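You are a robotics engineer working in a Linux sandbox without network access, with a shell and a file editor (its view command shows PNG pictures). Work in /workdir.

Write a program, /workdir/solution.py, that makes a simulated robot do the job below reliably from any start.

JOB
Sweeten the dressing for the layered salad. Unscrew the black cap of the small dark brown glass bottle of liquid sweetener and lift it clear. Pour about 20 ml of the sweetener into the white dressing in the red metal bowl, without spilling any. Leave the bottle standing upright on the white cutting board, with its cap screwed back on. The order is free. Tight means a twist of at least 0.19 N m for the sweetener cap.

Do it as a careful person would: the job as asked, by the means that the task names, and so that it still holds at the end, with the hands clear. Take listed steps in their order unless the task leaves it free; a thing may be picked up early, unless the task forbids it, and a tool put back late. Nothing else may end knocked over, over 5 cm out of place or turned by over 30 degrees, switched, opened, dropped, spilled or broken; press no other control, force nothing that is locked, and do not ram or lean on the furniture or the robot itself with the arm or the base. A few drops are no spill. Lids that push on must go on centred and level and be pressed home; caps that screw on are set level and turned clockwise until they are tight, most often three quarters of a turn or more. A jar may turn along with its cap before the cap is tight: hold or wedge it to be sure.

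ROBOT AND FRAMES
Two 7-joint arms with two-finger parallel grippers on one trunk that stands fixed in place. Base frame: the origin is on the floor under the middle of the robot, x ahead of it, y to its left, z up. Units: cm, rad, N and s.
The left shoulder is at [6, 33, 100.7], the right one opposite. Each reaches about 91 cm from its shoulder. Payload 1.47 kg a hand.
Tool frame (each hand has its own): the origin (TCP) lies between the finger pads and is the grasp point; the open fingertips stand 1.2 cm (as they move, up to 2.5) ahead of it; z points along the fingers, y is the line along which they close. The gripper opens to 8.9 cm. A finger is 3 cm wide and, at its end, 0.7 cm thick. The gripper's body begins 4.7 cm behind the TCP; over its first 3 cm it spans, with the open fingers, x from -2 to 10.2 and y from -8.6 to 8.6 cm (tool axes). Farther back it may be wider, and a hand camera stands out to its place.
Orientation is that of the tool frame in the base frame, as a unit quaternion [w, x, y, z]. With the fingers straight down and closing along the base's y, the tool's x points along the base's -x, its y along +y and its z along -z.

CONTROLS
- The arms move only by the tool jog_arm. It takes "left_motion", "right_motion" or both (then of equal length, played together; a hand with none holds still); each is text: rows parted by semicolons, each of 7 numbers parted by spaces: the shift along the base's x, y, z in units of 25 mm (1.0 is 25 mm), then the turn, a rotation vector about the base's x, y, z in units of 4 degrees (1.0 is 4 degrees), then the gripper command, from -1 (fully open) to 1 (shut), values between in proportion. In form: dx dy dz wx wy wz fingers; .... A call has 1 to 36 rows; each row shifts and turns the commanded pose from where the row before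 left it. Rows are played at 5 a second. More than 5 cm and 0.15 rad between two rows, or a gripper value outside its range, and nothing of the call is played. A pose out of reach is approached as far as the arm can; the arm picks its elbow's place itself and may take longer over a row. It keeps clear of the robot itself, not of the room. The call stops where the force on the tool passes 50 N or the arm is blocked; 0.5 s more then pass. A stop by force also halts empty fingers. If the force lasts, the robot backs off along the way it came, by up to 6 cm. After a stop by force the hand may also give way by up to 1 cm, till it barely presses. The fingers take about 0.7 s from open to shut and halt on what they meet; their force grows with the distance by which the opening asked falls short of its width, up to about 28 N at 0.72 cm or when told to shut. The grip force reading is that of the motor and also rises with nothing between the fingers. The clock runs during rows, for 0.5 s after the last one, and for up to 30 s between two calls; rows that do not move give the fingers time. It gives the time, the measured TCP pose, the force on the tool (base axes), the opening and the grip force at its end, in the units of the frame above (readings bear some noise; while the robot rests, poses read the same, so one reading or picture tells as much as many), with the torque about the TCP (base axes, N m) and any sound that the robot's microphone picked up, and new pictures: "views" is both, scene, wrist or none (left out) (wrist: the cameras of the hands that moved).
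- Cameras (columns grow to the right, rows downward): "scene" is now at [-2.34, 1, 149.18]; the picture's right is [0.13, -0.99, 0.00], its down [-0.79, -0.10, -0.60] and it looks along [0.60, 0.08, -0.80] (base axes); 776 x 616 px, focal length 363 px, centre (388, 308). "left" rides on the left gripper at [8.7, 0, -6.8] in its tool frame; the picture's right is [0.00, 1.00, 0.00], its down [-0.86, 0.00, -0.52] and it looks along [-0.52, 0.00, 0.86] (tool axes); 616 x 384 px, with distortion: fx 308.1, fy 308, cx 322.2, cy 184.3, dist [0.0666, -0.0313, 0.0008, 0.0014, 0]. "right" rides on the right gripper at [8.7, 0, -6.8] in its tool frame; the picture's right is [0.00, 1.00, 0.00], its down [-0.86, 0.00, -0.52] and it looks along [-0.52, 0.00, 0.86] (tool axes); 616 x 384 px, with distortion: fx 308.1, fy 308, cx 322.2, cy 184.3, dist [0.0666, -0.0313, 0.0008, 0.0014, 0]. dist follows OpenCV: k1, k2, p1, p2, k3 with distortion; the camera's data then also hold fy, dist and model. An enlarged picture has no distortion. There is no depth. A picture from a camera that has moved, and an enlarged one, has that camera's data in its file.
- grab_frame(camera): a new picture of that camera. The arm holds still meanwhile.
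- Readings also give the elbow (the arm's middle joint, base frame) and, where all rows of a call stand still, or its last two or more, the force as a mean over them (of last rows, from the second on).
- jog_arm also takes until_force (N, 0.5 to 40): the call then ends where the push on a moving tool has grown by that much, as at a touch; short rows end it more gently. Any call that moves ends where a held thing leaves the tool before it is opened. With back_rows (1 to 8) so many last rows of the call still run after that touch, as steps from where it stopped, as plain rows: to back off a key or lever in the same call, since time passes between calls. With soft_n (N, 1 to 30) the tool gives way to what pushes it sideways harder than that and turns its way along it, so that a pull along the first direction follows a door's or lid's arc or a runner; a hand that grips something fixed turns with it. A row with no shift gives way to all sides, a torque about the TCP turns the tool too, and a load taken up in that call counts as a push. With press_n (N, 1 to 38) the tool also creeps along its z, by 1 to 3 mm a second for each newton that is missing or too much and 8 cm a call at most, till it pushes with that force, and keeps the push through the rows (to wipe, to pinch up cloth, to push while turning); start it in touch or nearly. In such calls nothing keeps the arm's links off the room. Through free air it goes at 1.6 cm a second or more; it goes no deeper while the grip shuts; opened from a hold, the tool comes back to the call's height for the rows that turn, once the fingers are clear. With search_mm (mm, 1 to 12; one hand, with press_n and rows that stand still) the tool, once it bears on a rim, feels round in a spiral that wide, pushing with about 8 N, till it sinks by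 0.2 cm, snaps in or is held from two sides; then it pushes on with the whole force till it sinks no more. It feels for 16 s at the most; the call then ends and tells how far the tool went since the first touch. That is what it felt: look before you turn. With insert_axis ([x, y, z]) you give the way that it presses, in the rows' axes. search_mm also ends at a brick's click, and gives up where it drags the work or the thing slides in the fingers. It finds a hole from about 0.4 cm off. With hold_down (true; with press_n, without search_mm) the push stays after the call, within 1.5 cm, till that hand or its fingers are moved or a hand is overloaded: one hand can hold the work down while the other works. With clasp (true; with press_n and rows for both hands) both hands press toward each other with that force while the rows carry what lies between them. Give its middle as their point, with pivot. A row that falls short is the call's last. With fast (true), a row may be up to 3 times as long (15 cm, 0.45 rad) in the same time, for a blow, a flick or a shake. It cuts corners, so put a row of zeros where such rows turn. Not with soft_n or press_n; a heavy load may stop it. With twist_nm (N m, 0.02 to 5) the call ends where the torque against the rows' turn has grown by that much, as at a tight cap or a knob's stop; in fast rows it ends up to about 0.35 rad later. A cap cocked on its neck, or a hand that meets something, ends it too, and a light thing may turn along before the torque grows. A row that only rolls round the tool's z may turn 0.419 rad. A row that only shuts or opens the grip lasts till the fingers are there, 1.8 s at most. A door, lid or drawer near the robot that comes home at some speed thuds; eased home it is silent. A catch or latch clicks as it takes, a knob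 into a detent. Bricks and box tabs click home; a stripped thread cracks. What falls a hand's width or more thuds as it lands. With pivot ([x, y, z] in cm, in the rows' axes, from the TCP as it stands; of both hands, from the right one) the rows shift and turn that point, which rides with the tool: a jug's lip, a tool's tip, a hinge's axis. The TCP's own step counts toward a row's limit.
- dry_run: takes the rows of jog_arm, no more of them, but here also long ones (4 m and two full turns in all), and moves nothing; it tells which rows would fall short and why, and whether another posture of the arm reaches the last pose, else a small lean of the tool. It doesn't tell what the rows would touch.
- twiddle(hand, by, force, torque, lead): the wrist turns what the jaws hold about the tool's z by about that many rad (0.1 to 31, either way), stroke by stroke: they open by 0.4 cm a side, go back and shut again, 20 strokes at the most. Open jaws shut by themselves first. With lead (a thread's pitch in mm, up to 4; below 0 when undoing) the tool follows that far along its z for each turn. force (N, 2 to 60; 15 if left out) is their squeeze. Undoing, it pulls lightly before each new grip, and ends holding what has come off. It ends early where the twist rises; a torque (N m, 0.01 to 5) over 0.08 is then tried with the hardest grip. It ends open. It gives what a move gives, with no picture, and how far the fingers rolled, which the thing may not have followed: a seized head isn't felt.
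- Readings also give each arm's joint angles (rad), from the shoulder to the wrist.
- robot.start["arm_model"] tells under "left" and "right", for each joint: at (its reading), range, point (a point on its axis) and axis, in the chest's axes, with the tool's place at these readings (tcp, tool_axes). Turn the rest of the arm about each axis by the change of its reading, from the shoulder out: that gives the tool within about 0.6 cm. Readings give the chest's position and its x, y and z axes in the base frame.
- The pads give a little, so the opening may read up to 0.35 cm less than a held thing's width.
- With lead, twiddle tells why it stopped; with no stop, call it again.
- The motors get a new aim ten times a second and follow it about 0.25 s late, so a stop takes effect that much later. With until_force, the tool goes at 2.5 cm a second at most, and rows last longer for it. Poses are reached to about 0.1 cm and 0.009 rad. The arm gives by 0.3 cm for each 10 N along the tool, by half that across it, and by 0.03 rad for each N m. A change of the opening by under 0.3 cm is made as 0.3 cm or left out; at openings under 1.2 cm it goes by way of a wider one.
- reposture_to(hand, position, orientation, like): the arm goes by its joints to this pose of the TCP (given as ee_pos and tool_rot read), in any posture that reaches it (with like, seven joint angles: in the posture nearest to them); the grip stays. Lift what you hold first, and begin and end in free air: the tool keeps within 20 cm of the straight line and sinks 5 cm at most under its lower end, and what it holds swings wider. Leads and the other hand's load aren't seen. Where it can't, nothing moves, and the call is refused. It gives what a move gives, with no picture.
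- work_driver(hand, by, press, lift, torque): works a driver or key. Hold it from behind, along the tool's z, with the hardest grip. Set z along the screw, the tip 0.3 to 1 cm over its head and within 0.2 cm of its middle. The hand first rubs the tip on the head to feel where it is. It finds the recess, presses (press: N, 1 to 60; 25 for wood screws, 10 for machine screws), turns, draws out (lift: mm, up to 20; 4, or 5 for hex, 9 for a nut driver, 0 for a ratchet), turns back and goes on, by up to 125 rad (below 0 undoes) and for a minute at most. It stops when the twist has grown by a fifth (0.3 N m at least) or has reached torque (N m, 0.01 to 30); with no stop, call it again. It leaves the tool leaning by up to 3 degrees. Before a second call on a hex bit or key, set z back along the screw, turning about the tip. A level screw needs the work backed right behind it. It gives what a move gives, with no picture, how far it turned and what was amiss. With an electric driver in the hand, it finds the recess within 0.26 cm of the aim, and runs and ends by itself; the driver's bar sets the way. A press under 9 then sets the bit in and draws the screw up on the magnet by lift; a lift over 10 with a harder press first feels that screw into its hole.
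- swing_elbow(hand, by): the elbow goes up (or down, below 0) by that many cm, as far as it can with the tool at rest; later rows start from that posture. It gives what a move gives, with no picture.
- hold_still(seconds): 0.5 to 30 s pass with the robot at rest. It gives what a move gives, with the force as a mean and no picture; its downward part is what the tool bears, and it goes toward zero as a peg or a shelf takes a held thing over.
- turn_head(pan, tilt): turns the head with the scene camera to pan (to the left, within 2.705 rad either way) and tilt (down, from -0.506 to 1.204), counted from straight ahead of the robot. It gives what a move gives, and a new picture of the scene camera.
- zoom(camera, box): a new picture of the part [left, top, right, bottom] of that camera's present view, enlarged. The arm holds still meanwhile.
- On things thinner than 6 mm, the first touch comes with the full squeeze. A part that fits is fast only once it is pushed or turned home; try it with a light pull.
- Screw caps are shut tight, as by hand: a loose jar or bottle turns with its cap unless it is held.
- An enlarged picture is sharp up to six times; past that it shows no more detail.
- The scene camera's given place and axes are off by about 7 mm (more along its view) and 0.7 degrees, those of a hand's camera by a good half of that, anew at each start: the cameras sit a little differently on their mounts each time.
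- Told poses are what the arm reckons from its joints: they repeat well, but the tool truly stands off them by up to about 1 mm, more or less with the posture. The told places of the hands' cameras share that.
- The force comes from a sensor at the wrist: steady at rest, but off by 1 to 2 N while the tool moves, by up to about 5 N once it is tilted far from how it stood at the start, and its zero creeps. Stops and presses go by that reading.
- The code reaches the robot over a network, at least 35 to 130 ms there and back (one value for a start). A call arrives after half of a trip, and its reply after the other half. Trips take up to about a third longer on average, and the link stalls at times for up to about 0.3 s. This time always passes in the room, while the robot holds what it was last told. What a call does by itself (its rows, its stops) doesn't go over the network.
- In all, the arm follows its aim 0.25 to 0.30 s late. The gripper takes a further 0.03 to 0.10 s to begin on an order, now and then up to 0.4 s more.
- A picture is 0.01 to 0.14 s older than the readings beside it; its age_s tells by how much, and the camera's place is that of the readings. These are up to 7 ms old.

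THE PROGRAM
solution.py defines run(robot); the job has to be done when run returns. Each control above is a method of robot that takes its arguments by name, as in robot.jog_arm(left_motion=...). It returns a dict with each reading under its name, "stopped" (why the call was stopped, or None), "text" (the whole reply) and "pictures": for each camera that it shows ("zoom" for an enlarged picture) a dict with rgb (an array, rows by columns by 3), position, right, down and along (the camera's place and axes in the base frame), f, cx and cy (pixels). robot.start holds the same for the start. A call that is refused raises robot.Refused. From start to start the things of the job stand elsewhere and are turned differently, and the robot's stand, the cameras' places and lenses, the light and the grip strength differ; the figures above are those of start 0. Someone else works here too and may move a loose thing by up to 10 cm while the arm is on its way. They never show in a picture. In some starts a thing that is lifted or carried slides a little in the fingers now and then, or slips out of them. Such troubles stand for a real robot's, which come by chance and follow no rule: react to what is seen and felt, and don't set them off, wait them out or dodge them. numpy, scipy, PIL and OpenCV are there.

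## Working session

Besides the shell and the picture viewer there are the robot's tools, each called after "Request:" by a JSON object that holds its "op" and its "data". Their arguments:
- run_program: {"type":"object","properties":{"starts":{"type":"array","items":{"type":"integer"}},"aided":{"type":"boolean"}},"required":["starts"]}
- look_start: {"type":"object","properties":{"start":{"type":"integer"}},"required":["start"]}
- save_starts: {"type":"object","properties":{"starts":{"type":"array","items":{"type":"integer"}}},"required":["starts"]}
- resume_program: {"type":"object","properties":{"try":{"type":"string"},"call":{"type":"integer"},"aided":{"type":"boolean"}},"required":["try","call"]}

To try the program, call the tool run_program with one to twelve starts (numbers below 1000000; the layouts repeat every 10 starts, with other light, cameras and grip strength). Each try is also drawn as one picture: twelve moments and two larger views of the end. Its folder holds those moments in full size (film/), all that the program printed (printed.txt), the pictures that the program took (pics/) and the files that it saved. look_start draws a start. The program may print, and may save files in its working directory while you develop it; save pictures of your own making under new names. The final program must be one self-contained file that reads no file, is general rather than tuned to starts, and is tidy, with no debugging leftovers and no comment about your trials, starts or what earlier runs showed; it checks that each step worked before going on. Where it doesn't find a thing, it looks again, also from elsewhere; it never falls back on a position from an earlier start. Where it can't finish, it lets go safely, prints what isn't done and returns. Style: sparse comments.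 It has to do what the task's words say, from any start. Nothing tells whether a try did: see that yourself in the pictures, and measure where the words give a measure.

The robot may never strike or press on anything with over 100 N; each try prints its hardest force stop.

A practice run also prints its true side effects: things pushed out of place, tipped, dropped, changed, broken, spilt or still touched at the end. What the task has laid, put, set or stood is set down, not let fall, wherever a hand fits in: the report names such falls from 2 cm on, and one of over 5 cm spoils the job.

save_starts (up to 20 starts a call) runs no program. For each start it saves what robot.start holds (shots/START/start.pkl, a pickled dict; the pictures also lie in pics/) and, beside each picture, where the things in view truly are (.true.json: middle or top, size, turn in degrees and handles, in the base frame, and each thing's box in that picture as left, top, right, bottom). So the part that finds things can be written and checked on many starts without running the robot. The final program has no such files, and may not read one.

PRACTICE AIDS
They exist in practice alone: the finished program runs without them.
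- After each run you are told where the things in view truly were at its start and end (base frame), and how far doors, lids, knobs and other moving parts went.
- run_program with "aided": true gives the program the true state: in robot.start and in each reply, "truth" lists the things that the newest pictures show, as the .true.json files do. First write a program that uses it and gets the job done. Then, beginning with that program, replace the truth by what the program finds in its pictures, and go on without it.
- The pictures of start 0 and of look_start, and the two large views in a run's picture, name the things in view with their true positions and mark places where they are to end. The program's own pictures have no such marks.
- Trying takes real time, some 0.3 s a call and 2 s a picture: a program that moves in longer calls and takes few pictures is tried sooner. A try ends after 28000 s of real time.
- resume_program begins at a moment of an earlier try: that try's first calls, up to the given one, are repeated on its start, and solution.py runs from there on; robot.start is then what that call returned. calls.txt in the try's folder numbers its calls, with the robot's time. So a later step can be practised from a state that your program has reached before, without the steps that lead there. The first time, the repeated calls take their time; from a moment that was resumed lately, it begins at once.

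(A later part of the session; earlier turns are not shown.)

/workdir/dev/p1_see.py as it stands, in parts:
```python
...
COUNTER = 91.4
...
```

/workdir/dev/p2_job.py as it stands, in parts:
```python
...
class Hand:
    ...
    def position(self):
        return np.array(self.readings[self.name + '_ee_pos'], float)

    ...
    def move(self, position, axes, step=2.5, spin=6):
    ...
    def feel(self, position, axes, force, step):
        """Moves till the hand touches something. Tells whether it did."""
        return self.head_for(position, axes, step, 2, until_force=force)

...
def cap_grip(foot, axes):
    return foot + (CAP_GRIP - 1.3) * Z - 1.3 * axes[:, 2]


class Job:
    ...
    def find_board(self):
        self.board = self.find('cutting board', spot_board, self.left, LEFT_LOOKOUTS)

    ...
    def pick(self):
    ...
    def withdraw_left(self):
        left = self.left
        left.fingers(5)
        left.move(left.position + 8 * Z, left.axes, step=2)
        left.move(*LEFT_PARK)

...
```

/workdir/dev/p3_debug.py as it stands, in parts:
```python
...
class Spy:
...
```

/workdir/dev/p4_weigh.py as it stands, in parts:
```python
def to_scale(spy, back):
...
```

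```bash
cd /workdir; cat solution.py | head -c 29000
```

```text
"""Unscrew the sweetener bottle, pour about 20 ml into the dressing, cap it and stand it on the board.

The left hand lifts the bottle by its cap and passes it to the right hand, unscrews the cap and
keeps it. The right hand pours. Lengths are in cm, angles in degrees unless they say otherwise.
"""
import cv2
import numpy as np
from scipy.spatial.transform import Rotation

X, Y, Z = np.eye(3)

COUNTER = 91.4
WORKTOP = (25, 85, -45, 60)  # x and y limits of the search

# (height, radius) of the dark parts of the bottle, from the upper edge of its label on
SHOULDER = [(6.53, 2.41), (7.1, 2.36), (7.4, 2.21), (7.8, 1.83), (8.2, 1.5), (8.63, 1.04)]
OPEN_BOTTLE = SHOULDER + [(10.1, 1.03)]
CAPPED_BOTTLE = SHOULDER + [(8.65, 1.36), (10.4, 1.36), (10.42, 0.64), (11.1, 0.6), (12.2, 0.66),
                            (12.7, 0.48), (13.1, 0.05)]
MOUTH, MOUTH_RADIUS = 10.1, 0.85
BOWL_RIM, BOWL_RADIUS, DRESSING, DRESSING_RADIUS = 8.9, 10.1, 3.8, 7.6
BOARD_HALF, BOARD_TOP = np.array([11.0, 15.5]), 1.0


def unit(v):
    return v / (np.linalg.norm(v, axis=-1, keepdims=True) + 1e-9)


def turn(axis, degrees):
    return Rotation.from_rotvec(np.radians(degrees) * axis).as_matrix()


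def circle(count):
    angles = np.arange(count) * 2 * np.pi / count
    return np.c_[np.cos(angles), np.sin(angles), np.zeros(count)]


# A shape takes the camera's place in the thing's own frame and gives points on the edges seen
# from there, each with the direction toward the lighter side.

def turned_outline(profile, eye, count=45):
    away, high = np.hypot(eye[0], eye[1]), eye[2]
    h = np.linspace(profile[0][0], profile[-1][0], 160)
    r = np.minimum(np.interp(h, *np.transpose(profile)), 0.9 * away)
    # Cast every ring onto the plane through the axis and keep the widest one at each level.
    ends = high + (h - high) * away / (away + np.outer([-1, 1], r))
    level = np.linspace(ends.min() + 1e-3, ends.max() - 1e-3, 400)
    scale = np.clip((level[:, None] - high) / (h - high + 1e-9), 0.1, 10)
    x = away * (1 - 1 / scale)
    y = np.sqrt(np.maximum(r * r - x * x, 0))
    ring = (y * scale).argmax(1)
    x, y, scale = (a[np.arange(len(level)), ring] for a in (x, y, scale))
    u, v = y * scale, level * away / np.hypot(away, high - h.mean())
    length = np.r_[0, np.cumsum(np.hypot(np.diff(u), np.diff(v)))]
    keep = np.searchsorted(length, np.linspace(0, length[-1], count)).clip(0, len(v) - 1)
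    toward = unit(eye * [1, 1, 0])
    across = np.cross(Z, toward)
    up = unit(np.cross(eye - h.mean() * Z, across))
    spine = np.outer(x[keep], toward) + np.outer(h[ring[keep]], Z)
    du, dv = np.gradient(u[keep]), np.gradient(v[keep])
    return (np.vstack([spine + np.outer(y[keep], s * across) for s in (1, -1)]),
            np.vstack([unit(np.outer(dv, s * across) - np.outer(du, up)) for s in (1, -1)]))


def capped_bottle(eye):
    return turned_outline(CAPPED_BOTTLE, eye)


def shoulder(eye):
    return turned_outline(SHOULDER, eye)


def open_bottle(eye):
    points, normals = turned_outline(OPEN_BOTTLE, eye)
    ring = circle(24)
    return np.vstack([points, MOUTH_RADIUS * ring + MOUTH * Z]), np.vstack([normals, ring])


def dressing(eye):
    """The part of the dressing's surface that the bowl's rim leaves in view."""
    scale = (eye[2] - DRESSING) / (eye[2] - BOWL_RIM)
    window, reach = eye * [1, 1, 0] * (1 - scale), BOWL_RADIUS * scale
    ring = circle(48)
    offset = DRESSING_RADIUS * ring - window
    hidden = np.linalg.norm(offset, axis=1, keepdims=True) > reach
    points = np.where(hidden, window + reach * unit(offset), DRESSING_RADIUS * ring)
    return points + DRESSING * Z, -np.where(hidden, unit(offset), ring)


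def board(eye):
    along = np.linspace(-0.92, 0.92, 14)
    sides = [(s * a, b) for a, b in ((X, Y), (Y, X)) for s in (1, -1)]
    points = np.vstack([out + np.outer(along, b) for out, b in sides]) * np.r_[BOARD_HALF, 0]
    return points + BOARD_TOP * Z, np.repeat([-out for out, _ in sides], len(along), axis=0)


class View:
    """A picture in which shapes are fitted. A pose is a thing's foot and its rotation vector."""

    def __init__(self, picture):
        self.camera = picture
        self.eye = np.asarray(picture['position'], float)
        self.axes = np.array([picture[k] for k in ('right', 'down', 'along')], float)
        rgb = cv2.GaussianBlur(picture['rgb'].astype(np.float32), (0, 0), 0.9)
        self.red, self.green, self.blue = (np.log(c + 0.15 * c.mean() + 1) for c in cv2.split(rgb))

    def pixels(self, points):
        camera = self.camera
        x, y, depth = np.moveaxis((points - self.eye) @ self.axes.T, -1, 0)
        x, y = x / np.maximum(depth, 0.01), y / np.maximum(depth, 0.01)
        if camera.get('dist') is not None:
            k1, k2, p1, p2 = camera['dist'][:4]
            r2 = np.minimum(x * x + y * y, 2)
            k = 1 + k1 * r2 + k2 * r2 * r2
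            x, y = (x * k + 2 * p1 * x * y + p2 * (r2 + 2 * x * x),
                    y * k + 2 * p2 * x * y + p1 * (r2 + 2 * y * y))
        return np.stack([camera['cx'] + camera['f'] * x,
                         camera['cy'] + camera.get('fy', camera['f']) * y], -1)

    def sample(self, layer, points):
        return cv2.remap(layer, self.pixels(points).astype(np.float32), None, cv2.INTER_LINEAR,
                         borderValue=np.nan)

    def score(self, shape, layer, poses, gap):
        """How clearly the shape's edges show, from -1 to 1, at each of some neighbouring poses."""
        turns = Rotation.from_rotvec(poses[:, 3:]).as_matrix().transpose(0, 2, 1)
        middle = poses.mean(0)
        points, normals = shape(Rotation.from_rotvec(-middle[3:]).apply(self.eye - middle[:3]))
        light, dark = (self.sample(layer, poses[:, None, :3] + (points + s * normals) @ turns)
                       for s in (gap, -gap))
        return np.nan_to_num(np.tanh((light - dark) / 0.5)).mean(1)

    def refine(self, shape, layer, pose, freedom, gaps, rounds=12):
        """Narrows down the best pose within the rows of freedom. Gives it with its score."""
        random = np.random.default_rng(0)
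        spread = ident = np.eye(len(freedom))
        for gap in np.geomspace(*gaps, rounds):
            steps = random.multivariate_normal(np.zeros(len(freedom)), spread, 160 * len(freedom))
            scores = self.score(shape, layer, pose + steps @ freedom, gap)
            best = steps[np.argsort(scores)[-len(steps) // 16:]]
            pose = pose + best.mean(0) @ freedom
            spread = best.T @ best / len(best) + ident * (0.05 * gap / gaps[0]) ** 2
        return pose, self.score(shape, layer, pose[None], (gaps[0] + gaps[1]) / 2)[0]

    def search(self, shape, layer, area, height, step, yaws=(0,), keep=4):
        """The best few poses of an upright thing in the area, refined, the best one first."""
        tile = np.mgrid[0:10:step, 0:10:step].reshape(2, -1).T
        found = []
        for x in np.arange(area[0], area[1], 10):
            for y in np.arange(area[2], area[3], 10):
                for yaw in np.radians(yaws):
                    poses = np.c_[tile + (x, y), np.tile([height, 0, 0, yaw], (len(tile), 1))]
                    scores = self.score(shape, layer, poses, 0.8 * step)
                    found.append((poses[scores.argmax()], scores.max()))
        freedom = np.diag([step, step, 0, 0, 0, 0.08])[[0, 1, 5] if len(yaws) > 1 else [0, 1]]
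        found = [self.refine(shape, layer, pose, freedom, (0.8 * step, 0.4 * step), 5)
                 for pose, _ in sorted(found, key=lambda f: -f[1])[:keep]]
        return sorted(found, key=lambda f: -f[1])


def around(foot):
    return foot[0] - 15, foot[0] + 15, foot[1] - 15, foot[1] + 15


def apart(a, b):
    return np.hypot(a[0] - b[0], a[1] - b[1])


def best_of(fits):
    return max(fits, key=lambda fit: fit[1])


def spot_bottle(view):
    pose, score = view.search(capped_bottle, view.red, WORKTOP, COUNTER + 0.5, 0.5, keep=6)[0]
    return pose if score > 0.68 else None


def spot_bottle_nearby(view, foot):
    """From so near, the play in the camera's mount changes the bottle's apparent height."""
    starts = [view.search(capped_bottle, view.red, around(foot), foot[2] + lift, 0.4, keep=3)[0][0]
              for lift in (-1.2, -0.6, 0, 0.6, 1.2)]
    pose, score = best_of(view.refine(capped_bottle, view.red, start, 0.4 * np.eye(6)[:3], (0.3, 0.07))
                          for start in starts)
    return pose if score > 0.5 else None


def spot_board(view):
    pose, score = view.search(board, view.blue, WORKTOP, COUNTER, 2, range(0, 180, 10))[0]
    return pose if score > 0.76 else None


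def spot_bowl(view):
    """A smooth white surface in a bowl that is red outside but not inside."""
    for pose, score in view.search(dressing, view.blue, WORKTOP, COUNTER, 1.25, keep=8):
        foot = pose[:3]
        edge = dressing(view.eye - foot)[0]
        rings = foot + edge.mean(0) + np.multiply.outer([0.2, 0.45, 0.7], edge - edge.mean(0))
        rough = np.median(np.nan_to_num(np.abs(np.diff(view.sample(view.blue, rings))), nan=1))
        toward = unit((view.eye - foot) * [1, 1, 0])
        wall = np.multiply.outer([9.6, 9.2], [turn(Z, a) @ toward for a in range(-40, 41, 10)])
        outside, inside = (np.median(view.sample(view.red - view.green, foot + s * wall + 6.5 * Z))
                           for s in (1, -1))
        if score > 0.6 and rough < 0.025 and outside - inside > 0.3:
            return pose
    return None


class Trouble(Exception):
    """A step did not work."""


def downward(heading, lean=0):
    """Tool axes with the fingers down, leaning out toward the heading."""
    return turn(Z, heading) @ turn(Y, -lean) @ np.diag([-1.0, 1, -1])


def level(heading, rise=5):
    """Tool axes with the fingers along the heading and the camera on top."""
    return turn(Z, heading) @ turn(Y, -rise) @ np.column_stack([Z, -Y, X])


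def rotation_between(old, new):
    return Rotation.from_matrix(new @ old.T).as_rotvec(degrees=True)


class Hand:
    def __init__(self, robot, readings, name):
        self.robot, self.readings, self.name = robot, readings, name
        self.opening = 8.9

    @property
    def position(self):
        return np.array(self.readings[self.name + '_ee_pos'], float)

    @property
    def axes(self):
        return Rotation.from_quat(np.roll(self.readings[self.name + '_tool_rot'], -1)).as_matrix()

    def holds(self, width):
        return self.opening == 0 and abs(self.readings[self.name + '_width'] - width) < 0.4

    def picture(self):
        return self.robot.grab_frame(camera=self.name)['pictures'][self.name]

    def call(self, control, **arguments):
        reply = control(**arguments)
        self.readings.update(reply)
        return reply

    def play(self, count, shift=np.zeros(3), rotation=np.zeros(3), **options):
        """Makes a shift and a rotation in so many rows. Tells whether it was stopped."""
        row = ' '.join(f'{v:.5f}' for v in (*shift / 2.5 / count, *rotation / 4 / count,
                                            1 - 2 * self.opening / 8.9))
        for done in range(0, count, 36):
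            motion = {self.name + '_motion': '; '.join([row] * min(36, count - done))}
            if self.call(self.robot.jog_arm, **motion, **options)['stopped']:
                return True
        return False

    def head_for(self, position, axes, step, spin, **options):
        shift, rotation = position - self.position, rotation_between(self.axes, axes)
        count = int(max(np.linalg.norm(shift) / step, np.linalg.norm(rotation) / spin)) + 1
        return self.play(count, shift, rotation, **options)

    def move(self, position, axes, step=2.5, spin=6):
        for _ in range(2):
            if self.head_for(position, axes, step, spin):
                raise Trouble(f'the {self.name} arm met something')
            if (np.linalg.norm(position - self.position) < 0.5
                    and np.linalg.norm(rotation_between(self.axes, axes)) < 2):
                return
        raise Trouble(f'the {self.name} hand does not reach {np.round(position)}')

    def swivel(self, axes):
        """Turns about the vertical, by the way that ends nearer the middle of the wrist's range."""
        position, yaw = self.position, rotation_between(self.axes, axes)[2]
        wrist = np.degrees(self.readings[self.name + '_joint angles'][6])
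        yaw -= 360 * round((wrist + yaw) / 360)
        self.move(position, turn(Z, yaw / 2) @ self.axes, spin=8)
        self.move(position, axes, spin=8)

    def feel(self, position, axes, force, step):
        """Moves till the hand touches something. Tells whether it did."""
        return self.head_for(position, axes, step, 2, until_force=force)

    def fingers(self, opening):
        self.opening = opening
        self.play(5)

    def reposture(self, position, axes, like):
        quaternion = np.roll(Rotation.from_matrix(axes).as_quat(), 1)
        self.call(self.robot.reposture_to, hand=self.name, position=position.tolist(),
                  orientation=quaternion.tolist(), like=like)


LEFT_PARK = np.array([29.0, 42, 121]), downward(-20)
RIGHT_PARK = np.array([29.0, -42, 121]), downward(20)
LEFT_LOOKOUTS = [(np.array([38.0, y, 124]), downward(-20)) for y in (25, 0)] + [LEFT_PARK]
RIGHT_READY = np.array([38.0, -14, 116]), level(30, -5)
RIGHT_READY_JOINTS = [0.5, -0.1, 0.2, 2.9, 0, -1.3, 0]
LEFT_SHOULDER, RIGHT_SHOULDER = (6, 33), (6, -33)

# Where both hands work on the bottle, they close at right angles, so that each centres it one way.
MEETING, HEADING = np.array([42.0, 8, 104]), 48
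ON_BODY, ON_CAP = level(HEADING), downward(HEADING + 90)
AHEAD, ACROSS = turn(Z, HEADING)[:, :2].T
BODY_WIDTH, CAP_WIDTH, CAP_FREE = 4.78, 2.72, 4.5
BODY_GRIP, CAP_GRIP, COLLAR_TOUCH, OVER_CAP = 3.5, 11.4, 12.8, 14.5  # TCP over the bottle's foot
CAP_LIFT = 10  # takes the dropper under the cap out of the bottle
CAP_TURN, CAP_TORQUE, PITCH_MM = 4.0, 0.32, 3  # least rad from the thread's start to tight; N m

# How far the held bottle's pose is sought: it slides and leans between the right hand's pads.
LEANS = [np.radians(2) * np.r_[np.cross(7 * Z, axis), axis] for axis in (ACROSS, AHEAD)]
SLIDES = np.array([np.r_[0.5 * Z, 0, 0, 0], LEANS[0], np.r_[0.4 * AHEAD, 0, 0, 0],
                   np.r_[0.1 * ACROSS, 0, 0, 0]])
ANY_POSE = np.vstack([0.5 * np.eye(6)[:3], LEANS])

# The tilt at which the flow begins, and how much more of it then lets out 20 ml
DOSE = (60, 68, 74, 82, 90), (13.0, 8.2, 6.3, 6.25, 6.8)
MOUTH_BOX = [110, 20, 400, 200]  # in the right hand's picture


def cap_grip(foot, axes):
    return foot + (CAP_GRIP - 1.3) * Z - 1.3 * axes[:, 2]


class Job:
    def __init__(self, robot):
        readings = dict(robot.start)
        self.robot = robot
        self.left, self.right = Hand(robot, readings, 'left'), Hand(robot, readings, 'right')
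        self.cap_is_off = False
        self.board = self.bowl = None
        self.foot = self.hold = None  # the bottle's foot and the right TCP, once that hand has it
        self.hold_camera = self.first_seen = None

    def find(self, name, spot, hand, lookouts):
        """Looks with the head and with a hand, which goes from one lookout to the next."""
        for lookout in [None] + lookouts:
            if lookout:
                hand.move(*lookout)
            for pan in (0, -0.3, 0.3, None):
                picture = (hand.picture() if pan is None
                           else self.robot.turn_head(pan=pan, tilt=0.8)['pictures']['scene'])
                pose = spot(View(picture))
                if pose is not None:
                    return pose
        raise Trouble(f'the {name} was not found')

    def find_bottle(self):
        return self.find('bottle', spot_bottle, self.left, LEFT_LOOKOUTS)[:3]

    def find_board(self):
        self.board = self.find('cutting board', spot_board, self.left, LEFT_LOOKOUTS)

    def survey(self):
        self.left.move(*LEFT_PARK, step=4.5)
        self.right.move(*RIGHT_PARK, step=4.5)
        self.find_board()
        self.bowl = self.find('bowl', spot_bowl, self.left, LEFT_LOOKOUTS)[:3]

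    def on_board(self, foot, margin=0):
        offset = Rotation.from_rotvec(-self.board[3:]).apply(foot - self.board[:3])
        return all(np.abs(offset[:2]) < BOARD_HALF - margin)

    def grounded(self, foot):
        return np.r_[foot[:2], COUNTER + BOARD_TOP * self.on_board(foot)]

    def close_look(self, foot):
        pose = spot_bottle_nearby(View(self.left.picture()), foot)
        return None if pose is None else self.grounded(pose[:3])

    def reach_for_cap(self, foot):
        """Brings the open left fingers round the cap's collar. Tells whether that worked."""
        left = self.left
        left.opening = 6
        axes = downward(HEADING - 90, 25 if apart(foot, LEFT_SHOULDER) > 48 else 0)
        for back in (15, 6, 6, 6):
            left.move(cap_grip(foot, axes) - back * axes[:, 2], axes, step=3)
            aim, foot = foot, self.close_look(foot)
            if foot is None:
                return False
            if back == 6 and apart(aim, foot) < 1:
                break
        left.move(cap_grip(foot, axes) - 6 * axes[:, 2], axes)
        if left.feel(cap_grip(foot, axes), axes, 5, 0.5):
            return False
        seen = self.close_look(foot)
        return seen is not None and apart(seen, foot) < 1.3

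    def pick(self):
        left = self.left
        for _ in range(4):
            if self.reach_for_cap(self.grounded(self.find_bottle())):
                left.fingers(0)
                if left.holds(CAP_WIDTH):
                    left.move(left.position + 3 * Z, left.axes, step=1)
                if left.holds(CAP_WIDTH):
                    return
            self.withdraw_left()
        raise Trouble('the bottle could not be picked up')

    def withdraw_left(self):
        left = self.left
        left.fingers(5)
        left.move(left.position + 8 * Z, left.axes, step=2)
        left.move(*LEFT_PARK)

    def pass_to_right(self):
        left, right = self.left, self.right
        left.move(cap_grip(MEETING, left.axes), left.axes, step=2)
        right.reposture(*RIGHT_READY, RIGHT_READY_JOINTS)
        grip = MEETING + BODY_GRIP * Z - 0.3 * AHEAD
        right.move(grip - 9 * ON_BODY[:, 2], ON_BODY)
        view = View(right.picture())
        pose, score = view.refine(shoulder, view.red, np.r_[MEETING, 0, 0, 0],
                                  np.c_[[ACROSS, 0.4 * Z], np.zeros((2, 3))], (0.5, 0.1))
        if score > 0.4:
            grip += 0.65 * ACROSS * ((pose[:3] - MEETING) @ ACROSS)
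        right.move(grip - 6 * ON_BODY[:, 2], ON_BODY)
        if left.holds(CAP_WIDTH) and not right.feel(grip, ON_BODY, 5, 0.5):
            right.fingers(0)
        if not right.holds(BODY_WIDTH):
            self.withdraw_right()
            return False
        left.fingers(CAP_FREE)
        self.hold = right.position
        self.foot = MEETING + ACROSS * ((self.hold - MEETING) @ ACROSS)
        left.move(self.foot + OVER_CAP * Z, downward(HEADING - 90), step=1.5)
        left.swivel(ON_CAP)
        return True

    def withdraw_right(self):
        right = self.right
        right.fingers(8.9)
        right.move(right.position - 9 * right.axes[:, 2], right.axes)
        right.move(*RIGHT_READY)

    def take_collar(self):
        """Feels the collar's top with the left fingertips, then grips it. Gives the TCP's height."""
        left = self.left
        left.fingers(CAP_FREE)
        left.move(self.foot + OVER_CAP * Z, ON_CAP, step=1.5)
        left.fingers(1.9)
        if not left.feel(self.foot + (COLLAR_TOUCH - 2.5) * Z, ON_CAP, 4, 0.15):
            raise Trouble('the cap was not felt on the bottle')
        grip = np.r_[self.foot[:2], left.position[2] - COLLAR_TOUCH + CAP_GRIP]
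        left.move(left.position + 0.4 * Z, ON_CAP)
        left.fingers(CAP_FREE)
        left.move(grip, ON_CAP, step=0.5)
        left.fingers(0)
        if not left.holds(CAP_WIDTH):
            raise Trouble('the left hand did not get hold of the cap')
        return grip[2]

    def unscrew(self):
        left = self.left
        for _ in range(3):
            reply = left.call(self.robot.twiddle, hand='left', by=-10, force=28, lead=-PITCH_MM)
            loose = 'come off' in (reply['stopped'] or '')
            if loose and not left.feel(left.position + 2 * Z, left.axes, 6, 0.3):
                self.cap_is_off = True
                self.lift_cap()
                left.swivel(ON_CAP)
                return
        left.fingers(CAP_FREE)
        left.swivel(ON_CAP)
        raise Trouble('the cap does not come off')

    def lift_cap(self):
        self.left.move(self.foot + (CAP_GRIP + CAP_LIFT) * Z, self.left.axes, step=1)

    def check_grips(self):
        if not (self.left.holds(CAP_WIDTH) and self.right.holds(BODY_WIDTH)):
            raise Trouble('the cap or the bottle has left the hand')

    def held_bottle(self, picture, guess, freedom):
        """The open bottle's pose, as it would be with the right hand where it first took it."""
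        view = View({**self.hold_camera, 'rgb': picture['rgb']})
        starts = [guess + slide * SLIDES[0] + lean * SLIDES[1]
                  for slide in (0, -2) for lean in (-1.5, 0, 1.5)]
        pose, score = best_of(view.refine(open_bottle, view.red, start, freedom, (0.4, 0.04), 24)
                              for start in starts)
        return pose if score > 0.5 else None

    def open(self):
        self.survey()
        for _ in range(3):
            if not self.left.holds(CAP_WIDTH):
                self.pick()
            if self.pass_to_right():
                break
        else:
            raise Trouble('the right hand did not get hold of the bottle')
        self.foot[2] = self.take_collar() - CAP_GRIP
        self.unscrew()
        self.hold_camera = self.right.picture()
        self.first_seen = self.held_bottle(self.hold_camera, np.r_[self.foot, 0, 0, 0], ANY_POSE)
        self.check_grips()

    def pouring(self, tilt):
        """The right hand's pose with the bottle rolled by that much, its mouth over the bowl."""
        outward = np.degrees(np.arctan2(*(self.bowl[:2] - RIGHT_SHOULDER)[::-1]))
        for heading in outward + np.arange(0, 60, 3):
            ahead, aside = turn(Z, heading)[:, :2].T
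            position = self.bowl - 7.9 * aside - 0.3 * ahead
            if apart(position - 24.5 * ahead, RIGHT_SHOULDER) > 31:  # the arm folds no tighter
                break
        position[2] = COUNTER + BOWL_RIM + np.interp(tilt, (0, 45, 66), (15.7, 11, 9.3))
        return position, turn(ahead, -tilt) @ level(heading)

    def tilt(self):
        return np.degrees(np.arccos(np.clip(self.right.axes[2] @ ON_BODY[2], -1, 1)))

    def tilt_to(self, tilt, spin):
        self.right.move(*self.pouring(tilt), spin=spin)
        if not self.right.holds(BODY_WIDTH):
            raise Trouble('the bottle has left the hand')

    def aim_at_bowl(self):
        """Brings the bottle, half tilted, to where the bowl is now."""
        lookouts = [(self.hold + [0, -30, 16], level(20)), (self.hold + [3, -14, 12], ON_BODY)]
        self.tilt_to(45, 5)
        for _ in range(4):
            aim, self.bowl = self.bowl, self.find('bowl', spot_bowl, self.right, lookouts)[:3]
            self.tilt_to(45, 5)
            if apart(aim, self.bowl) < 2:
                return
        raise Trouble('the bowl does not stay in its place')

    def bowl_score(self):
        view = View(self.robot.grab_frame(camera='scene')['pictures']['scene'])
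        return view.score(dressing, view.blue, np.r_[self.bowl, 0, 0, 0][None], 0.7)[0]

    def flows(self):
        """Falling drops make two pictures of the bottle's mouth differ."""
        replies = [self.robot.zoom(camera='right', box=MOUTH_BOX) for _ in range(2)]
        a, b = (reply['pictures']['zoom']['rgb'].astype(np.float32) for reply in replies)
        gain = np.sqrt(a.mean() / b.mean())
        change = (np.minimum(a / gain, 200) - np.minimum(b * gain, 200)).mean(2)
        return np.abs(cv2.GaussianBlur(change, (0, 0), 2.5)).max() > 50

    def tilt_till_it_flows(self):
        """Tilts on in small steps with an eye on the bowl. Gives the tilt at which the flow began."""
        self.aim_at_bowl()
        self.tilt_to(58, 3)
        dry, least = self.tilt(), 0.5
        for tilt in np.r_[60:70:2, 70:77:1, 77:94:0.5]:
            self.tilt_to(tilt, 1)
            if self.bowl_score() < least:
                self.aim_at_bowl()
                self.tilt_to(dry - 1, 3)
                self.tilt_to(tilt, 1)
                least = min(0.5, self.bowl_score() - 0.2)
            if not self.flows():
                dry = self.tilt()
            elif self.flows():
                return (dry + self.tilt()) / 2
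        raise Trouble('no sweetener was seen to flow')

    def pour(self):
        right = self.right
        if not (self.cap_is_off and right.holds(BODY_WIDTH)):
            raise Trouble('there is no open bottle in the hand')
        way = [(self.hold + shift, ON_BODY) for shift in ([0, 0, 0], [2, -10, 0], [3, -14, 9])]
        try:
            for pose in way[1:] + [self.pouring(0)]:
                right.move(*pose, step=2)
            onset = self.tilt_till_it_flows()
            goal = onset + np.interp(onset, *DOSE)
            self.tilt_to(goal - 1, 0.5)
            self.tilt_to(goal, 0.25)
            right.call(self.robot.hold_still, seconds=5)
        finally:
            if self.tilt() > 10:
                way += [self.pouring(0), self.pouring(45)]
            for pose in way[::-1]:
                right.move(*pose, step=2, spin=5)

    def undo_slide(self):
        """Brings the bottle's mouth back under the cap, however it has slid in the fingers."""
        right = self.right
        position, rotation = self.hold, np.eye(3)
        now = None
        if self.first_seen is not None:
            now = self.held_bottle(right.picture(), self.first_seen, SLIDES)
        if now is not None:
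            before, after = (pose[:3] + Rotation.from_rotvec(pose[3:]).apply(MOUTH * Z)
                             for pose in (self.first_seen, now))
            lean = np.degrees((now - self.first_seen)[3:] @ ACROSS)
            rotation = turn(ACROSS, -lean * (abs(lean) > 1.5))
            position = before + rotation @ (self.hold - after)
        for _ in range(2):
            right.move(position, rotation @ ON_BODY, step=0.5, spin=1)

    def seat_cap(self):
        """Lowers the dropper into the bottle till the cap rests on its thread."""
        left = self.left
        seat = self.foot + (CAP_GRIP + 0.3) * Z
        left.move(np.r_[seat[:2], left.position[2]], ON_CAP)
        left.feel(seat - 2 * Z, ON_CAP, 3, 0.25)
        for _ in range(4):
            if left.position[2] > seat[2] + 0.35:
                left.play(3, press_n=5, search_mm=7)
            if left.position[2] < seat[2] + 1.6 and self.take_collar() < seat[2] + 0.4:
                return True
        return False

    def tighten(self):
        """Tight is a cap that has gone its whole way and then resists twice at the same place."""
        left, rolled = self.left, 0
        for _ in range(4):
            reply = left.call(self.robot.twiddle, hand='left', by=9, force=28, lead=PITCH_MM,
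                              torque=CAP_TORQUE)
            left.opening = CAP_FREE
            left.swivel(ON_CAP)
            left.move(np.r_[self.foot[:2], left.position[2]], ON_CAP)
            left.fingers(0)
            rolled += reply['fingers rolled']
            if 'twist' in (reply['stopped'] or '') and reply['fingers rolled'] < 0.6:
                return rolled > CAP_TURN
        return False

    def close(self):
        if not self.cap_is_off:
            return
        for _ in range(3):
            self.check_grips()
            self.undo_slide()
            if not self.seat_cap():
                self.lift_cap()
            elif self.tighten():
                self.cap_is_off = False
                return
            else:
                self.unscrew()
        raise Trouble('the cap does not go on')

    def pass_to_left(self):
        left = self.left
        if not left.holds(CAP_WIDTH):
            self.take_collar()
        grip = left.position
        if not left.feel(grip + Z, ON_CAP, 5, 0.15):
            raise Trouble('the cap does not bear the bottle')
        left.move(grip, ON_CAP)
        self.withdraw_right()

    def hover_over_board(self):
        """Brings the left hand's load over the board. Gives the TCP's place for setting it down."""
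        left, axes = self.left, self.left.axes
        place = cap_grip(self.board[:3] + BOARD_TOP * Z, axes)
        left.move(np.r_[place[:2], max(left.position[2] - 4, place[2] + 4)], axes, step=2)
        left.move(place + 4 * Z, axes, step=2)
        return place

    def carry_to_board(self):
        self.find_board()
        for _ in range(4):
            aim = self.hover_over_boa
```

Request:
{"op": "run_program", "data": {"starts": [1167], "aided": false}}

```text
start 1167: the program ran to its end; ended at 301 s after 231 calls; force stops 0; side effects: none; picture: runs/042_start1167/film.png
truly, at the start (base frame, cm): sweetener bottle middle [48.0, -2.0, 96.5], turned 0.0 degrees; steel bowl middle [50.7, -17.3, 95.8], turned 89.0 degrees; cutting board middle [41.1, 23.4, 91.9], turned 12.0 degrees; sweetener cap middle [48.0, -2.0, 99.1], turned 0.0 degrees; lettuce scrap middle [38.5, 37.0, 92.5], turned 25.0 degrees; lettuce scrap middle [52.7, 30.3, 91.5], turned 30.0 degrees; lettuce scrap middle [45.2, 37.0, 92.5], turned 110.0 degrees; lettuce scrap middle [52.0, 32.0, 91.5], turned 100.0 degrees; pea bowl middle [59.5, -39.0, 94.4], turned 0.0 degrees; spoon middle [63.5, -2.5, 92.3], turned 4.0 degrees; jar lid middle [64.5, 6.0, 92.2], turned 0.0 degrees
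truly, at the end (base frame, cm): sweetener bottle middle [41.0, 22.9, 97.5], turned -4.0 degrees; steel bowl middle [50.7, -17.3, 95.8], turned 89.0 degrees; cutting board middle [41.1, 23.4, 91.9], turned 12.0 degrees; sweetener cap middle [41.0, 22.9, 100.1], turned -90.0 degrees; lettuce scrap middle [38.5, 37.0, 92.5], turned 25.0 degrees; lettuce scrap middle [45.0, 46.5, 91.5], turned 20.0 degrees; lettuce scrap middle [39.9, 54.6, 91.5], turned 50.0 degrees; onion bowl middle [51.9, 52.7, 94.7], turned 0.0 degrees; lettuce scrap middle [52.0, 32.0, 91.5], turned 100.0 degrees; spoon middle [63.5, -2.5, 92.3], turned 4.0 degrees; lettuce scrap middle [52.7, 30.3, 91.5], turned 30.0 degrees; pea bowl middle [59.5, -39.0, 94.4], turned 0.0 degrees; jar lid middle [64.5, 6.0, 92.2], turned 0.0 degrees; measure drawer middle [48.0, -7.5, 75.4], slid to 0.0 (shut 0.0, open 38.0); celery bowl middle [64.7, 44.7, 94.7], turned 0.0 degrees; salad pan middle [43.4, 73.7, 94.1], turned 9.0 degrees
truly, parts that move: measure drawer slides from 0 (shut) to 380 (open) mm: 0 at the start, 0 to 0 on the way, 0 at the end; timer dial turns from 0 (shut) to 355 (open) degrees: 0 at the start, 0 to 0 on the way, 0 at the end; cutlery drawer slides from 0 (shut) to 380 (open) mm: 0 at the start, 0 to 0 on the way, 0 at the end
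```

View /workdir/runs/042_start1167/film.png

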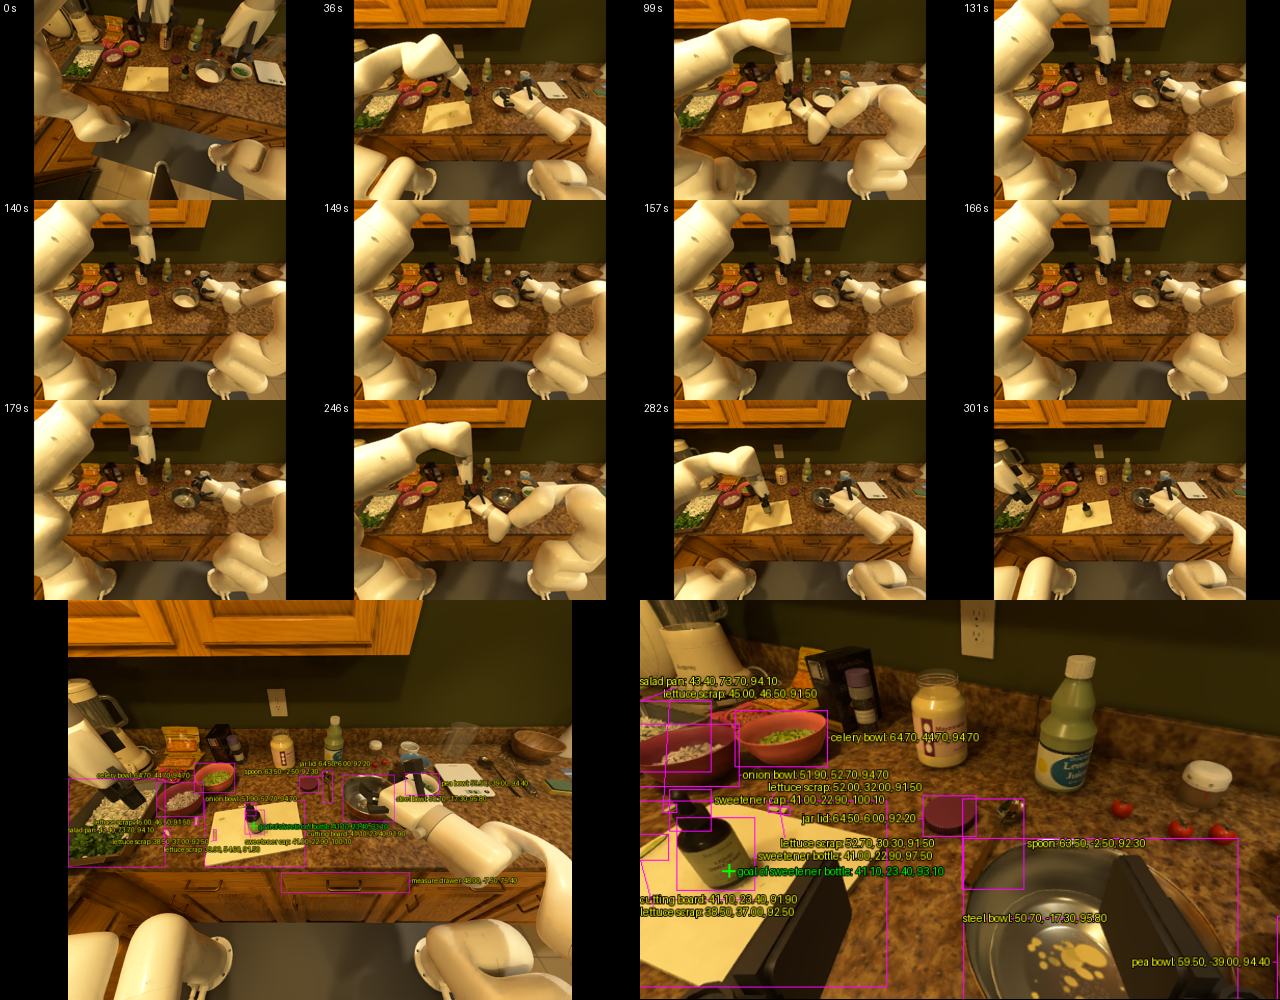

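```bash
cd /workdir; cat runs/042_start1167/printed.txt; echo ---; cut -c1-170 runs/042_start1167/calls.txt | grep -nE "twiddle|hold_still" ; ls runs | tail -20; ls dev
```

```text
---
34:34 99.3 s twiddle
185:185 178.7 s hold_still
205:205 245.7 s twiddle
210:210 262.7 s twiddle
032_start453
033_start554
034_start655
035_start756
036_start857
037_start958
038_start1059
039_start1059
039_start150
039_start251
039_start352
039_start453
039_start554
039_start655
039_start756
039_start857
039_start958
040_start352
041_start857
042_start1167
calib.py
e1.py
e2.py
e3.py
e4.py
e5.py
e6.py
e7.py
e8.py
e9.py
final_v2.py
lev.py
lib.py
m.png
mk.sh
p1_see.py
p2_job.py
p2_job_v1.py.bak
p3_debug.py
p4_weigh.py
p5_faults.py
p6_weigh_only.py
prof.py
see0.py
slides.py
t1.py
t10.py
t11.py
t12.py
t13.py
t14.py
t15.py
t16.py
t17.py
t18.py
t19.py
t2.py
t3.py
t4.py
t5.py
t6.py
t7.py
t8.py
t9.py
tools.py
v1.py
v2.py
vol.py
weigh.py
x1.py
```

```bash
cd /workdir; cat dev/p4_weigh.py; echo ------; cat dev/p6_weigh_only.py; echo -----; cat dev/mk.sh; echo; for d in runs/036_start857 runs/041_start857 runs/040_start352 runs/039_start857; do echo "== $d"; ls $d; cat $d/printed.txt | tail -20; tail -3 $d/calls.txt; done; ls runs | grep -E "^02[89]|^03[01]"; tail -3 runs/042_start1167/calls.txt; tail -3 runs/028_start857/calls.txt
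```

```text
def to_scale(spy, back):
    right = Hand(spy, spy.last, 'right')
    spy.turn_head(pan=0, tilt=0.8)
    B = np.array(spy.seen['sweetener bottle']['centre']); S = np.array(spy.seen['cutting board']['centre']) + [25, -85, 0]
    def pose(P, z):
        R = downward(np.degrees(np.arctan2(P[1] + 33, P[0] - 6)), 35)
        return np.array([P[0], P[1], z]) - 1.3 * R[:, 2], R
    right.opening = 5
    if not back: right.reposture(np.array([36., -14, 122]), downward(30, 20), [0.7, -0.3, 0, 1.4, 0, 2, -2.4])
    right.head_for(*pose(B, 111), 2.5, 6); right.head_for(*pose(B, 111), 2.5, 6); right.head_for(*pose(B, B[2] + 5), 1.5, 6); right.head_for(*pose(B, B[2] + 5), 1.5, 6); right.fingers(0)
    right.head_for(*pose(B, 106), 2, 6); right.move(*pose([B[0] - 4, B[1] - 8], 113))
    for P in ([48, -32], S): right.move(*pose(P, 114), step=2)
    right.move(*pose(S, 105.5)); right.feel(*pose(S, 101.4), 4, .4); z = right.position[2] + 1.3 * right.axes[2, 2]
    right.fingers(4.5); right.fingers(4.5)
    v = View(spy.turn_head(pan=-0.6, tilt=0.7)['pictures']['scene']); u = v.pixels(np.array([S[0] - 7, S[1], 93.4]))
    pic = spy.zoom(camera='scene', box=[int(u[0] - 34), int(u[1] - 26), int(u[0] + 34), int(u[1] + 26)])['pictures']['zoom']
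    cv2.imwrite('scale_%s.png' % ('a' if back else 'b'), pic['rgb'][..., ::-1])
    if back:
        right.fingers(0)
        for P in (S, [52, -32], B): right.move(*pose(P, 114), step=2)
        right.move(*pose(B, 103.5)); right.feel(*pose(B, 100), 4, .3); right.fingers(5); right.move(*pose(B, 114))
    else: right.move(*pose(S, 114))
def run(robot):
    spy = Spy(robot)
    try:
        Hand(spy, spy.last, 'left').move(*LEFT_PARK, step=4.5)
        to_scale(spy, True)
        spy.start = dict(spy.last)
        plain_run(spy)
        to_scale(spy, False)
    except Exception as e:
        log(traceback.format_exc()); print('EXC', repr(e)[:200])
    pickle.dump(spy.obs, open('obs.pkl', 'wb'))
------

def run(robot):
    spy = Spy(robot)
    fresh = robot.start['time_s'] < 1
    if fresh: Hand(spy, spy.last, 'left').move(*LEFT_PARK, step=4.5)
    to_scale(spy, fresh)
-----
#!/bin/bash
cd /workdir/dev
if [ "$1" = final ]; then cat p1_see.py p2_job.py > ../solution.py; else cat p1_see.py p2_job.py p3_debug.py "$@" > ../solution.py; fi
python -c "import ast;ast.parse(open('../solution.py').read())" && wc -l ../solution.py

== runs/036_start857
calls.txt
film
film.png
log.txt
pics
printed.txt
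solution.py
Traceback (most recent call last):
  File "solution.py", line 813, in run
    to_scale(spy, fresh)
    ~~~~~~~~^^^^^^^^^^^^
  File "solution.py", line 784, in to_scale
    right.head_for(*pose(B, 111), 2.5, 6); right.head_for(*pose(B, 111), 2.5, 6); right.move(*pose(B, B[2] + 5), step=1.5); right.fingers(0)
                                                                                  ~~~~~~~~~~^^^^^^^^^^^^^^^^^^^^^^^^^^^^^^
  File "solution.py", line 272, in move
    raise Trouble(f'the {self.name} hand does not reach {np.round(position)}')
<run_path>.Trouble: the right hand does not reach [ 41.  24. 104.]
229 312.3 s jog_arm
230 313.5 s jog_arm
231 314.6 s jog_arm
== runs/041_start857
calls.txt
film
film.png
log.txt
pics
printed.txt
scale_b.png
solution.py
241 338.6 s turn_head
242 338.8 s zoom
243 340.7 s jog_arm
== runs/040_start352
calls.txt
film
film.png
log.txt
pics
printed.txt
scale_b.png
solution.py
237 322.6 s turn_head
238 322.7 s zoom
239 324.5 s jog_arm
== runs/039_start857
calls.txt
film
film.png
log.txt
pics
printed.txt
scale_a.png
solution.py
22 46.5 s jog_arm
23 48.7 s jog_arm
24 50.4 s jog_arm
028_start1059
028_start150
028_start251
028_start352
028_start453
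028_start554
028_start655
028_start756
028_start857
028_start958
029_start150
030_start251
031_start352
229 297.8 s jog_arm
230 298.9 s turn_head
231 300.6 s turn_head
223 298.1 s jog_arm
224 299.2 s turn_head
225 300.8 s turn_head
```

```bash
cd /workdir; cat dev/weigh.py; echo ----; diff runs/041_start857/solution.py runs/036_start857/solution.py | head -60; tail -c 3500 solution.py
```

```text
def weigh(b,robot,B,board):
    """practice only: carry the capped bottle (foot at B) to the kitchen scale, read it, and bring it back"""
    S=np.array([board[0]+25.0,board[1]-85.0,0])
    def pose(P,z):
        az=np.degrees(np.arctan2(P[1]+33,P[0]-6)); R=topdown(az,35)
        return np.array([P[0],P[1],z])-1.3*R[:,2],R
    b.move(right=(*pose(B,112),g_of(5)))
    b.move(right=pose(B,101.4),step=1.5); b.grip('right',1); b.show('wgrip',['right'])
    b.move(right=pose(B,114),step=1.5)
    b.move(right=pose([52,-32],114),step=2)
    b.move(right=pose(S,114),step=2)
    b.move(right=pose(S,105.5),step=2)
    b.move(right=pose(S,101.4),step=.5,kw=dict(until_force=4)); b.show('wset',['right'])
    b.grip('right',g_of(4.5),8)
    pic=b.call('turn_head',pan=-0.6,tilt=0.7)['pictures']['scene']
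    pic=b.call('zoom',camera='scene',box=boxat(pic,S+[-6,0,93.4],9))['pictures']['zoom']
    cv2.imwrite('scale%d.png'%b.last['time_s'],pic['rgb'][...,::-1])
    return pose
----
784,785c784,785
<     right.head_for(*pose(B, 111), 2.5, 6); right.head_for(*pose(B, 111), 2.5, 6); right.head_for(*pose(B, B[2] + 5), 1.5, 6); right.head_for(*pose(B, B[2] + 5), 1.5, 6); right.fingers(0)
<     right.head_for(*pose(B, 106), 2, 6); right.move(*pose([B[0] - 4, B[1] - 8], 113))
---
>     right.head_for(*pose(B, 111), 2.5, 6); right.head_for(*pose(B, 111), 2.5, 6); right.move(*pose(B, B[2] + 5), step=1.5); right.fingers(0)
>     right.move(*pose(B, 106)); right.move(*pose([B[0] - 4, B[1] - 8], 113))
f close(self):
        if not self.cap_is_off:
            return
        for _ in range(3):
            self.check_grips()
            self.undo_slide()
            if not self.seat_cap():
                self.lift_cap()
            elif self.tighten():
                self.cap_is_off = False
                return
            else:
                self.unscrew()
        raise Trouble('the cap does not go on')

    def pass_to_left(self):
        left = self.left
        if not left.holds(CAP_WIDTH):
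            self.take_collar()
        grip = left.position
        if not left.feel(grip + Z, ON_CAP, 5, 0.15):
            raise Trouble('the cap does not bear the bottle')
        left.move(grip, ON_CAP)
        self.withdraw_right()

    def hover_over_board(self):
        """Brings the left hand's load over the board. Gives the TCP's place for setting it down."""
        left, axes = self.left, self.left.axes
        place = cap_grip(self.board[:3] + BOARD_TOP * Z, axes)
        left.move(np.r_[place[:2], max(left.position[2] - 4, place[2] + 4)], axes, step=2)
        left.move(place + 4 * Z, axes, step=2)
        return place

    def carry_to_board(self):
        self.find_board()
        for _ in range(4):
            aim = self.hover_over_board()
            self.find_board()
            if apart(aim, self.board) < 2:
                return

    def set_down(self):
        left = self.left
        place = self.hover_over_board()
        for _ in range(2):
            left.feel(place - 2 * Z, left.axes, 4, 0.25)
            if left.position[2] < place[2] + 0.8:
                break
        self.withdraw_left()

    def stand(self):
        if self.cap_is_off:
            raise Trouble('it is not capped')
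        if self.right.holds(BODY_WIDTH):
            self.pass_to_left()
        for _ in range(4):
            if self.left.holds(CAP_WIDTH):
                self.carry_to_board()
                self.set_down()
            self.find_board()
            if self.on_board(self.find_bottle(), margin=4):
                return
            self.pick()
        raise Trouble('it does not stay on the board')

    def let_go(self):
        """Sets down what a failed step has left in the hands."""
        left, right = self.left, self.right
        if right.holds(BODY_WIDTH) and apart(left.position, self.foot) < 3 \
                and left.position[2] < self.foot[2] + CAP_GRIP + CAP_LIFT - 2:
            self.withdraw_left()
        elif left.holds(CAP_WIDTH):
            self.set_down()
        if right.holds(BODY_WIDTH):
            # At the board's near corner, tipped a little, the wrist clears the counter.
            axes = level(HEADING, -5)
            place = self.board[:3] + [-5, -9, BOARD_TOP + BODY_GRIP]
            right.move(np.r_[place[:2], self.hold[2]], axes, step=2)
            right.feel(place - 2 * Z, axes, 4, 0.25)
            right.fingers(5.5)
            right.fingers(8.9)
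            right.move(right.position - 8 * AHEAD + 2 * Z, axes)


def run(robot):
    job = Job(robot)
    for name, step in (('unscrewing the cap', job.open),
                       ('pouring the sweetener', job.pour),
                       ('screwing the cap back on', job.close),
                       ('standing the capped bottle on the board', job.stand),
                       ('letting go', job.let_go)):
        try:
            step()
        except (Trouble, robot.Refused) as trouble:
            print(f'Not done: {name}, as {trouble}')
```

```bash
cd /workdir; cat dev/p3_debug.py; head -5 runs/042_start1167/calls.txt; ls runs/028_start857; grep -n "" runs/041_start857/calls.txt | sed -n 222,230p
```

```text
# ---- development tail ----
import pickle, builtins, traceback, sys
np.set_printoptions(precision=2, suppress=True, linewidth=200)
LOG = open('log.txt', 'w')
def log(*a): builtins.print(*a, file=LOG, flush=True)
class Spy:
    def __init__(s, robot):
        s.r = robot; s.start = robot.start; s.Refused = robot.Refused; s.last = dict(robot.start); s.n = 0; s.obs = []; s.seen = {}; s.fresh = set()
        for t in robot.start.get('truth', []): s.seen[t['name']] = t
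    def __getattr__(s, name):
        def call(**k):
            r = getattr(s.r, name)(**k); s.last.update(r); s.n += 1
            s.fresh = {t['name'] for t in r.get('truth', [])}
            for t in r.get('truth', []): s.seen[t['name']] = t
            f = sys._getframe(1); chain = []
            while f:
                if isinstance(f.f_locals.get('self'), Job) and f.f_code.co_name[0] != '<' and f.f_code.co_name != 'wrapped': chain.append(f.f_code.co_name)
                f = f.f_back
            tag = chain[0] if chain else ''
            if name == 'hold_still': log('   held at tilt %.2f' % np.degrees(np.arccos(Hand(s, s.last, 'right').axes[2] @ ON_BODY[2])))
            if r.get('stopped'): log('   stop', s.n, tag, name, r['stopped'][:70], r.get('fingers rolled', ''), s.last['left_ee_pos'], s.last['left_force'], s.last['left_joint angles'])
            if 'sound' in r.get('text', '').lower() or 'hear' in r.get('text', '').lower(): log('SOUND', s.n, r['text'][-200:])
            for c, p in (r.get('pictures') or {}).items():
                q = dict(p); q['png'] = cv2.imencode('.png', q.pop('rgb'))[1]
                s.obs.append(dict(tag=tag, n=s.n, cam=c, pic=q, truth=dict(s.seen), **{h: (s.last[h + '_ee_pos'], s.last[h + '_tool_rot'], s.last[h + '_width']) for h in ('left', 'right')}))
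            return r
        return call
def trace(name):
    inner = getattr(Job, name)
    def wrapped(self, *a):
        out = inner(self, *a); spy = self.robot; L = spy.last
        s = '%-18s n=%d t=%.0f -> %s' % (name, spy.n, L['time_s'], out if not isinstance(out, float) else round(out, 2))
        if name in ('flows', 'bowl_score'): s += ' tilt %.2f' % self.tilt()
        elif name in ('close_look', 'find_bottle'): s += ' true %s' % spy.seen.get('sweetener bottle', {}).get('centre')
        elif name in ('aim_at_bowl', 'survey'): s += ' bowl %s true %s' % (self.bowl, spy.seen.get('steel bowl', {}).get('centre'))
        elif name == 'find_board': s += ' %s true %s' % (self.board[:3], spy.seen.get('cutting board', {}).get('centre'))
        else:
            for hand, n in ((self.left, 'sweetener cap'), (self.right, 'sweetener bottle')):
                s += ' | %s %s w%.2f j7=%.2f' % (hand.name[0], hand.position, L[hand.name + '_width'], L[hand.name + '_joint angles'][6])
                t = spy.seen.get(n)
                if t: s += ' %s%s y%.0f t%s' % ('' if n in spy.fresh else '?', t['centre'], t['yaw'], t['tilt'])
        log(s); return out
    setattr(Job, name, wrapped)
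for _n in ('survey find_bottle find_board close_look reach_for_cap pick pass_to_right take_collar unscrew held_bottle aim_at_bowl bowl_score flows '
           'tilt_till_it_flows pour undo_slide seat_cap tighten pass_to_left set_down').split(): trace(_n)
plain_run = run
def run(robot):
    spy = Spy(robot)
    try:
        plain_run(spy)
    except Exception as e:
        log(traceback.format_exc()); print('EXC', repr(e)[:200])
    pickle.dump(spy.obs, open('obs.pkl', 'wb'))
1 2.2 s jog_arm
2 5.0 s jog_arm
3 6.3 s turn_head
4 8.1 s turn_head
5 9.3 s turn_head
calls.txt
film
film.png
pics
printed.txt
solution.py
222:222 292.0 s jog_arm
223:223 298.1 s jog_arm
224:224 299.2 s turn_head
225:225 300.8 s turn_head
226:226 302.0 s turn_head
227:227 306.8 s reposture_to
228:228 311.4 s jog_arm
229:229 312.3 s jog_arm
230:230 313.7 s jog_arm
```

```bash
cd /workdir; cat > dev/p7_weigh_near.py <<'EOF'

def run(robot):
    spy = Spy(robot)
    job = Job(spy)
    left = job.left
    if robot.start['time_s'] > 100:
        job.find_board()
        job.pick()
        axes = left.axes
        place = cap_grip(np.array([47., -1, COUNTER]), axes)
        left.move(left.position + 3 * Z, axes)
        left.move(np.r_[place[:2], left.position[2]], axes, step=2)
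        left.move(place + 2 * Z, axes, step=2)
        left.feel(place - 2 * Z, axes, 4, 0.25)
        job.withdraw_left()
    to_scale(spy, False)
EOF
bash dev/mk.sh p4_weigh.py p7_weigh_near.py
```

```text
823 ../solution.py
```

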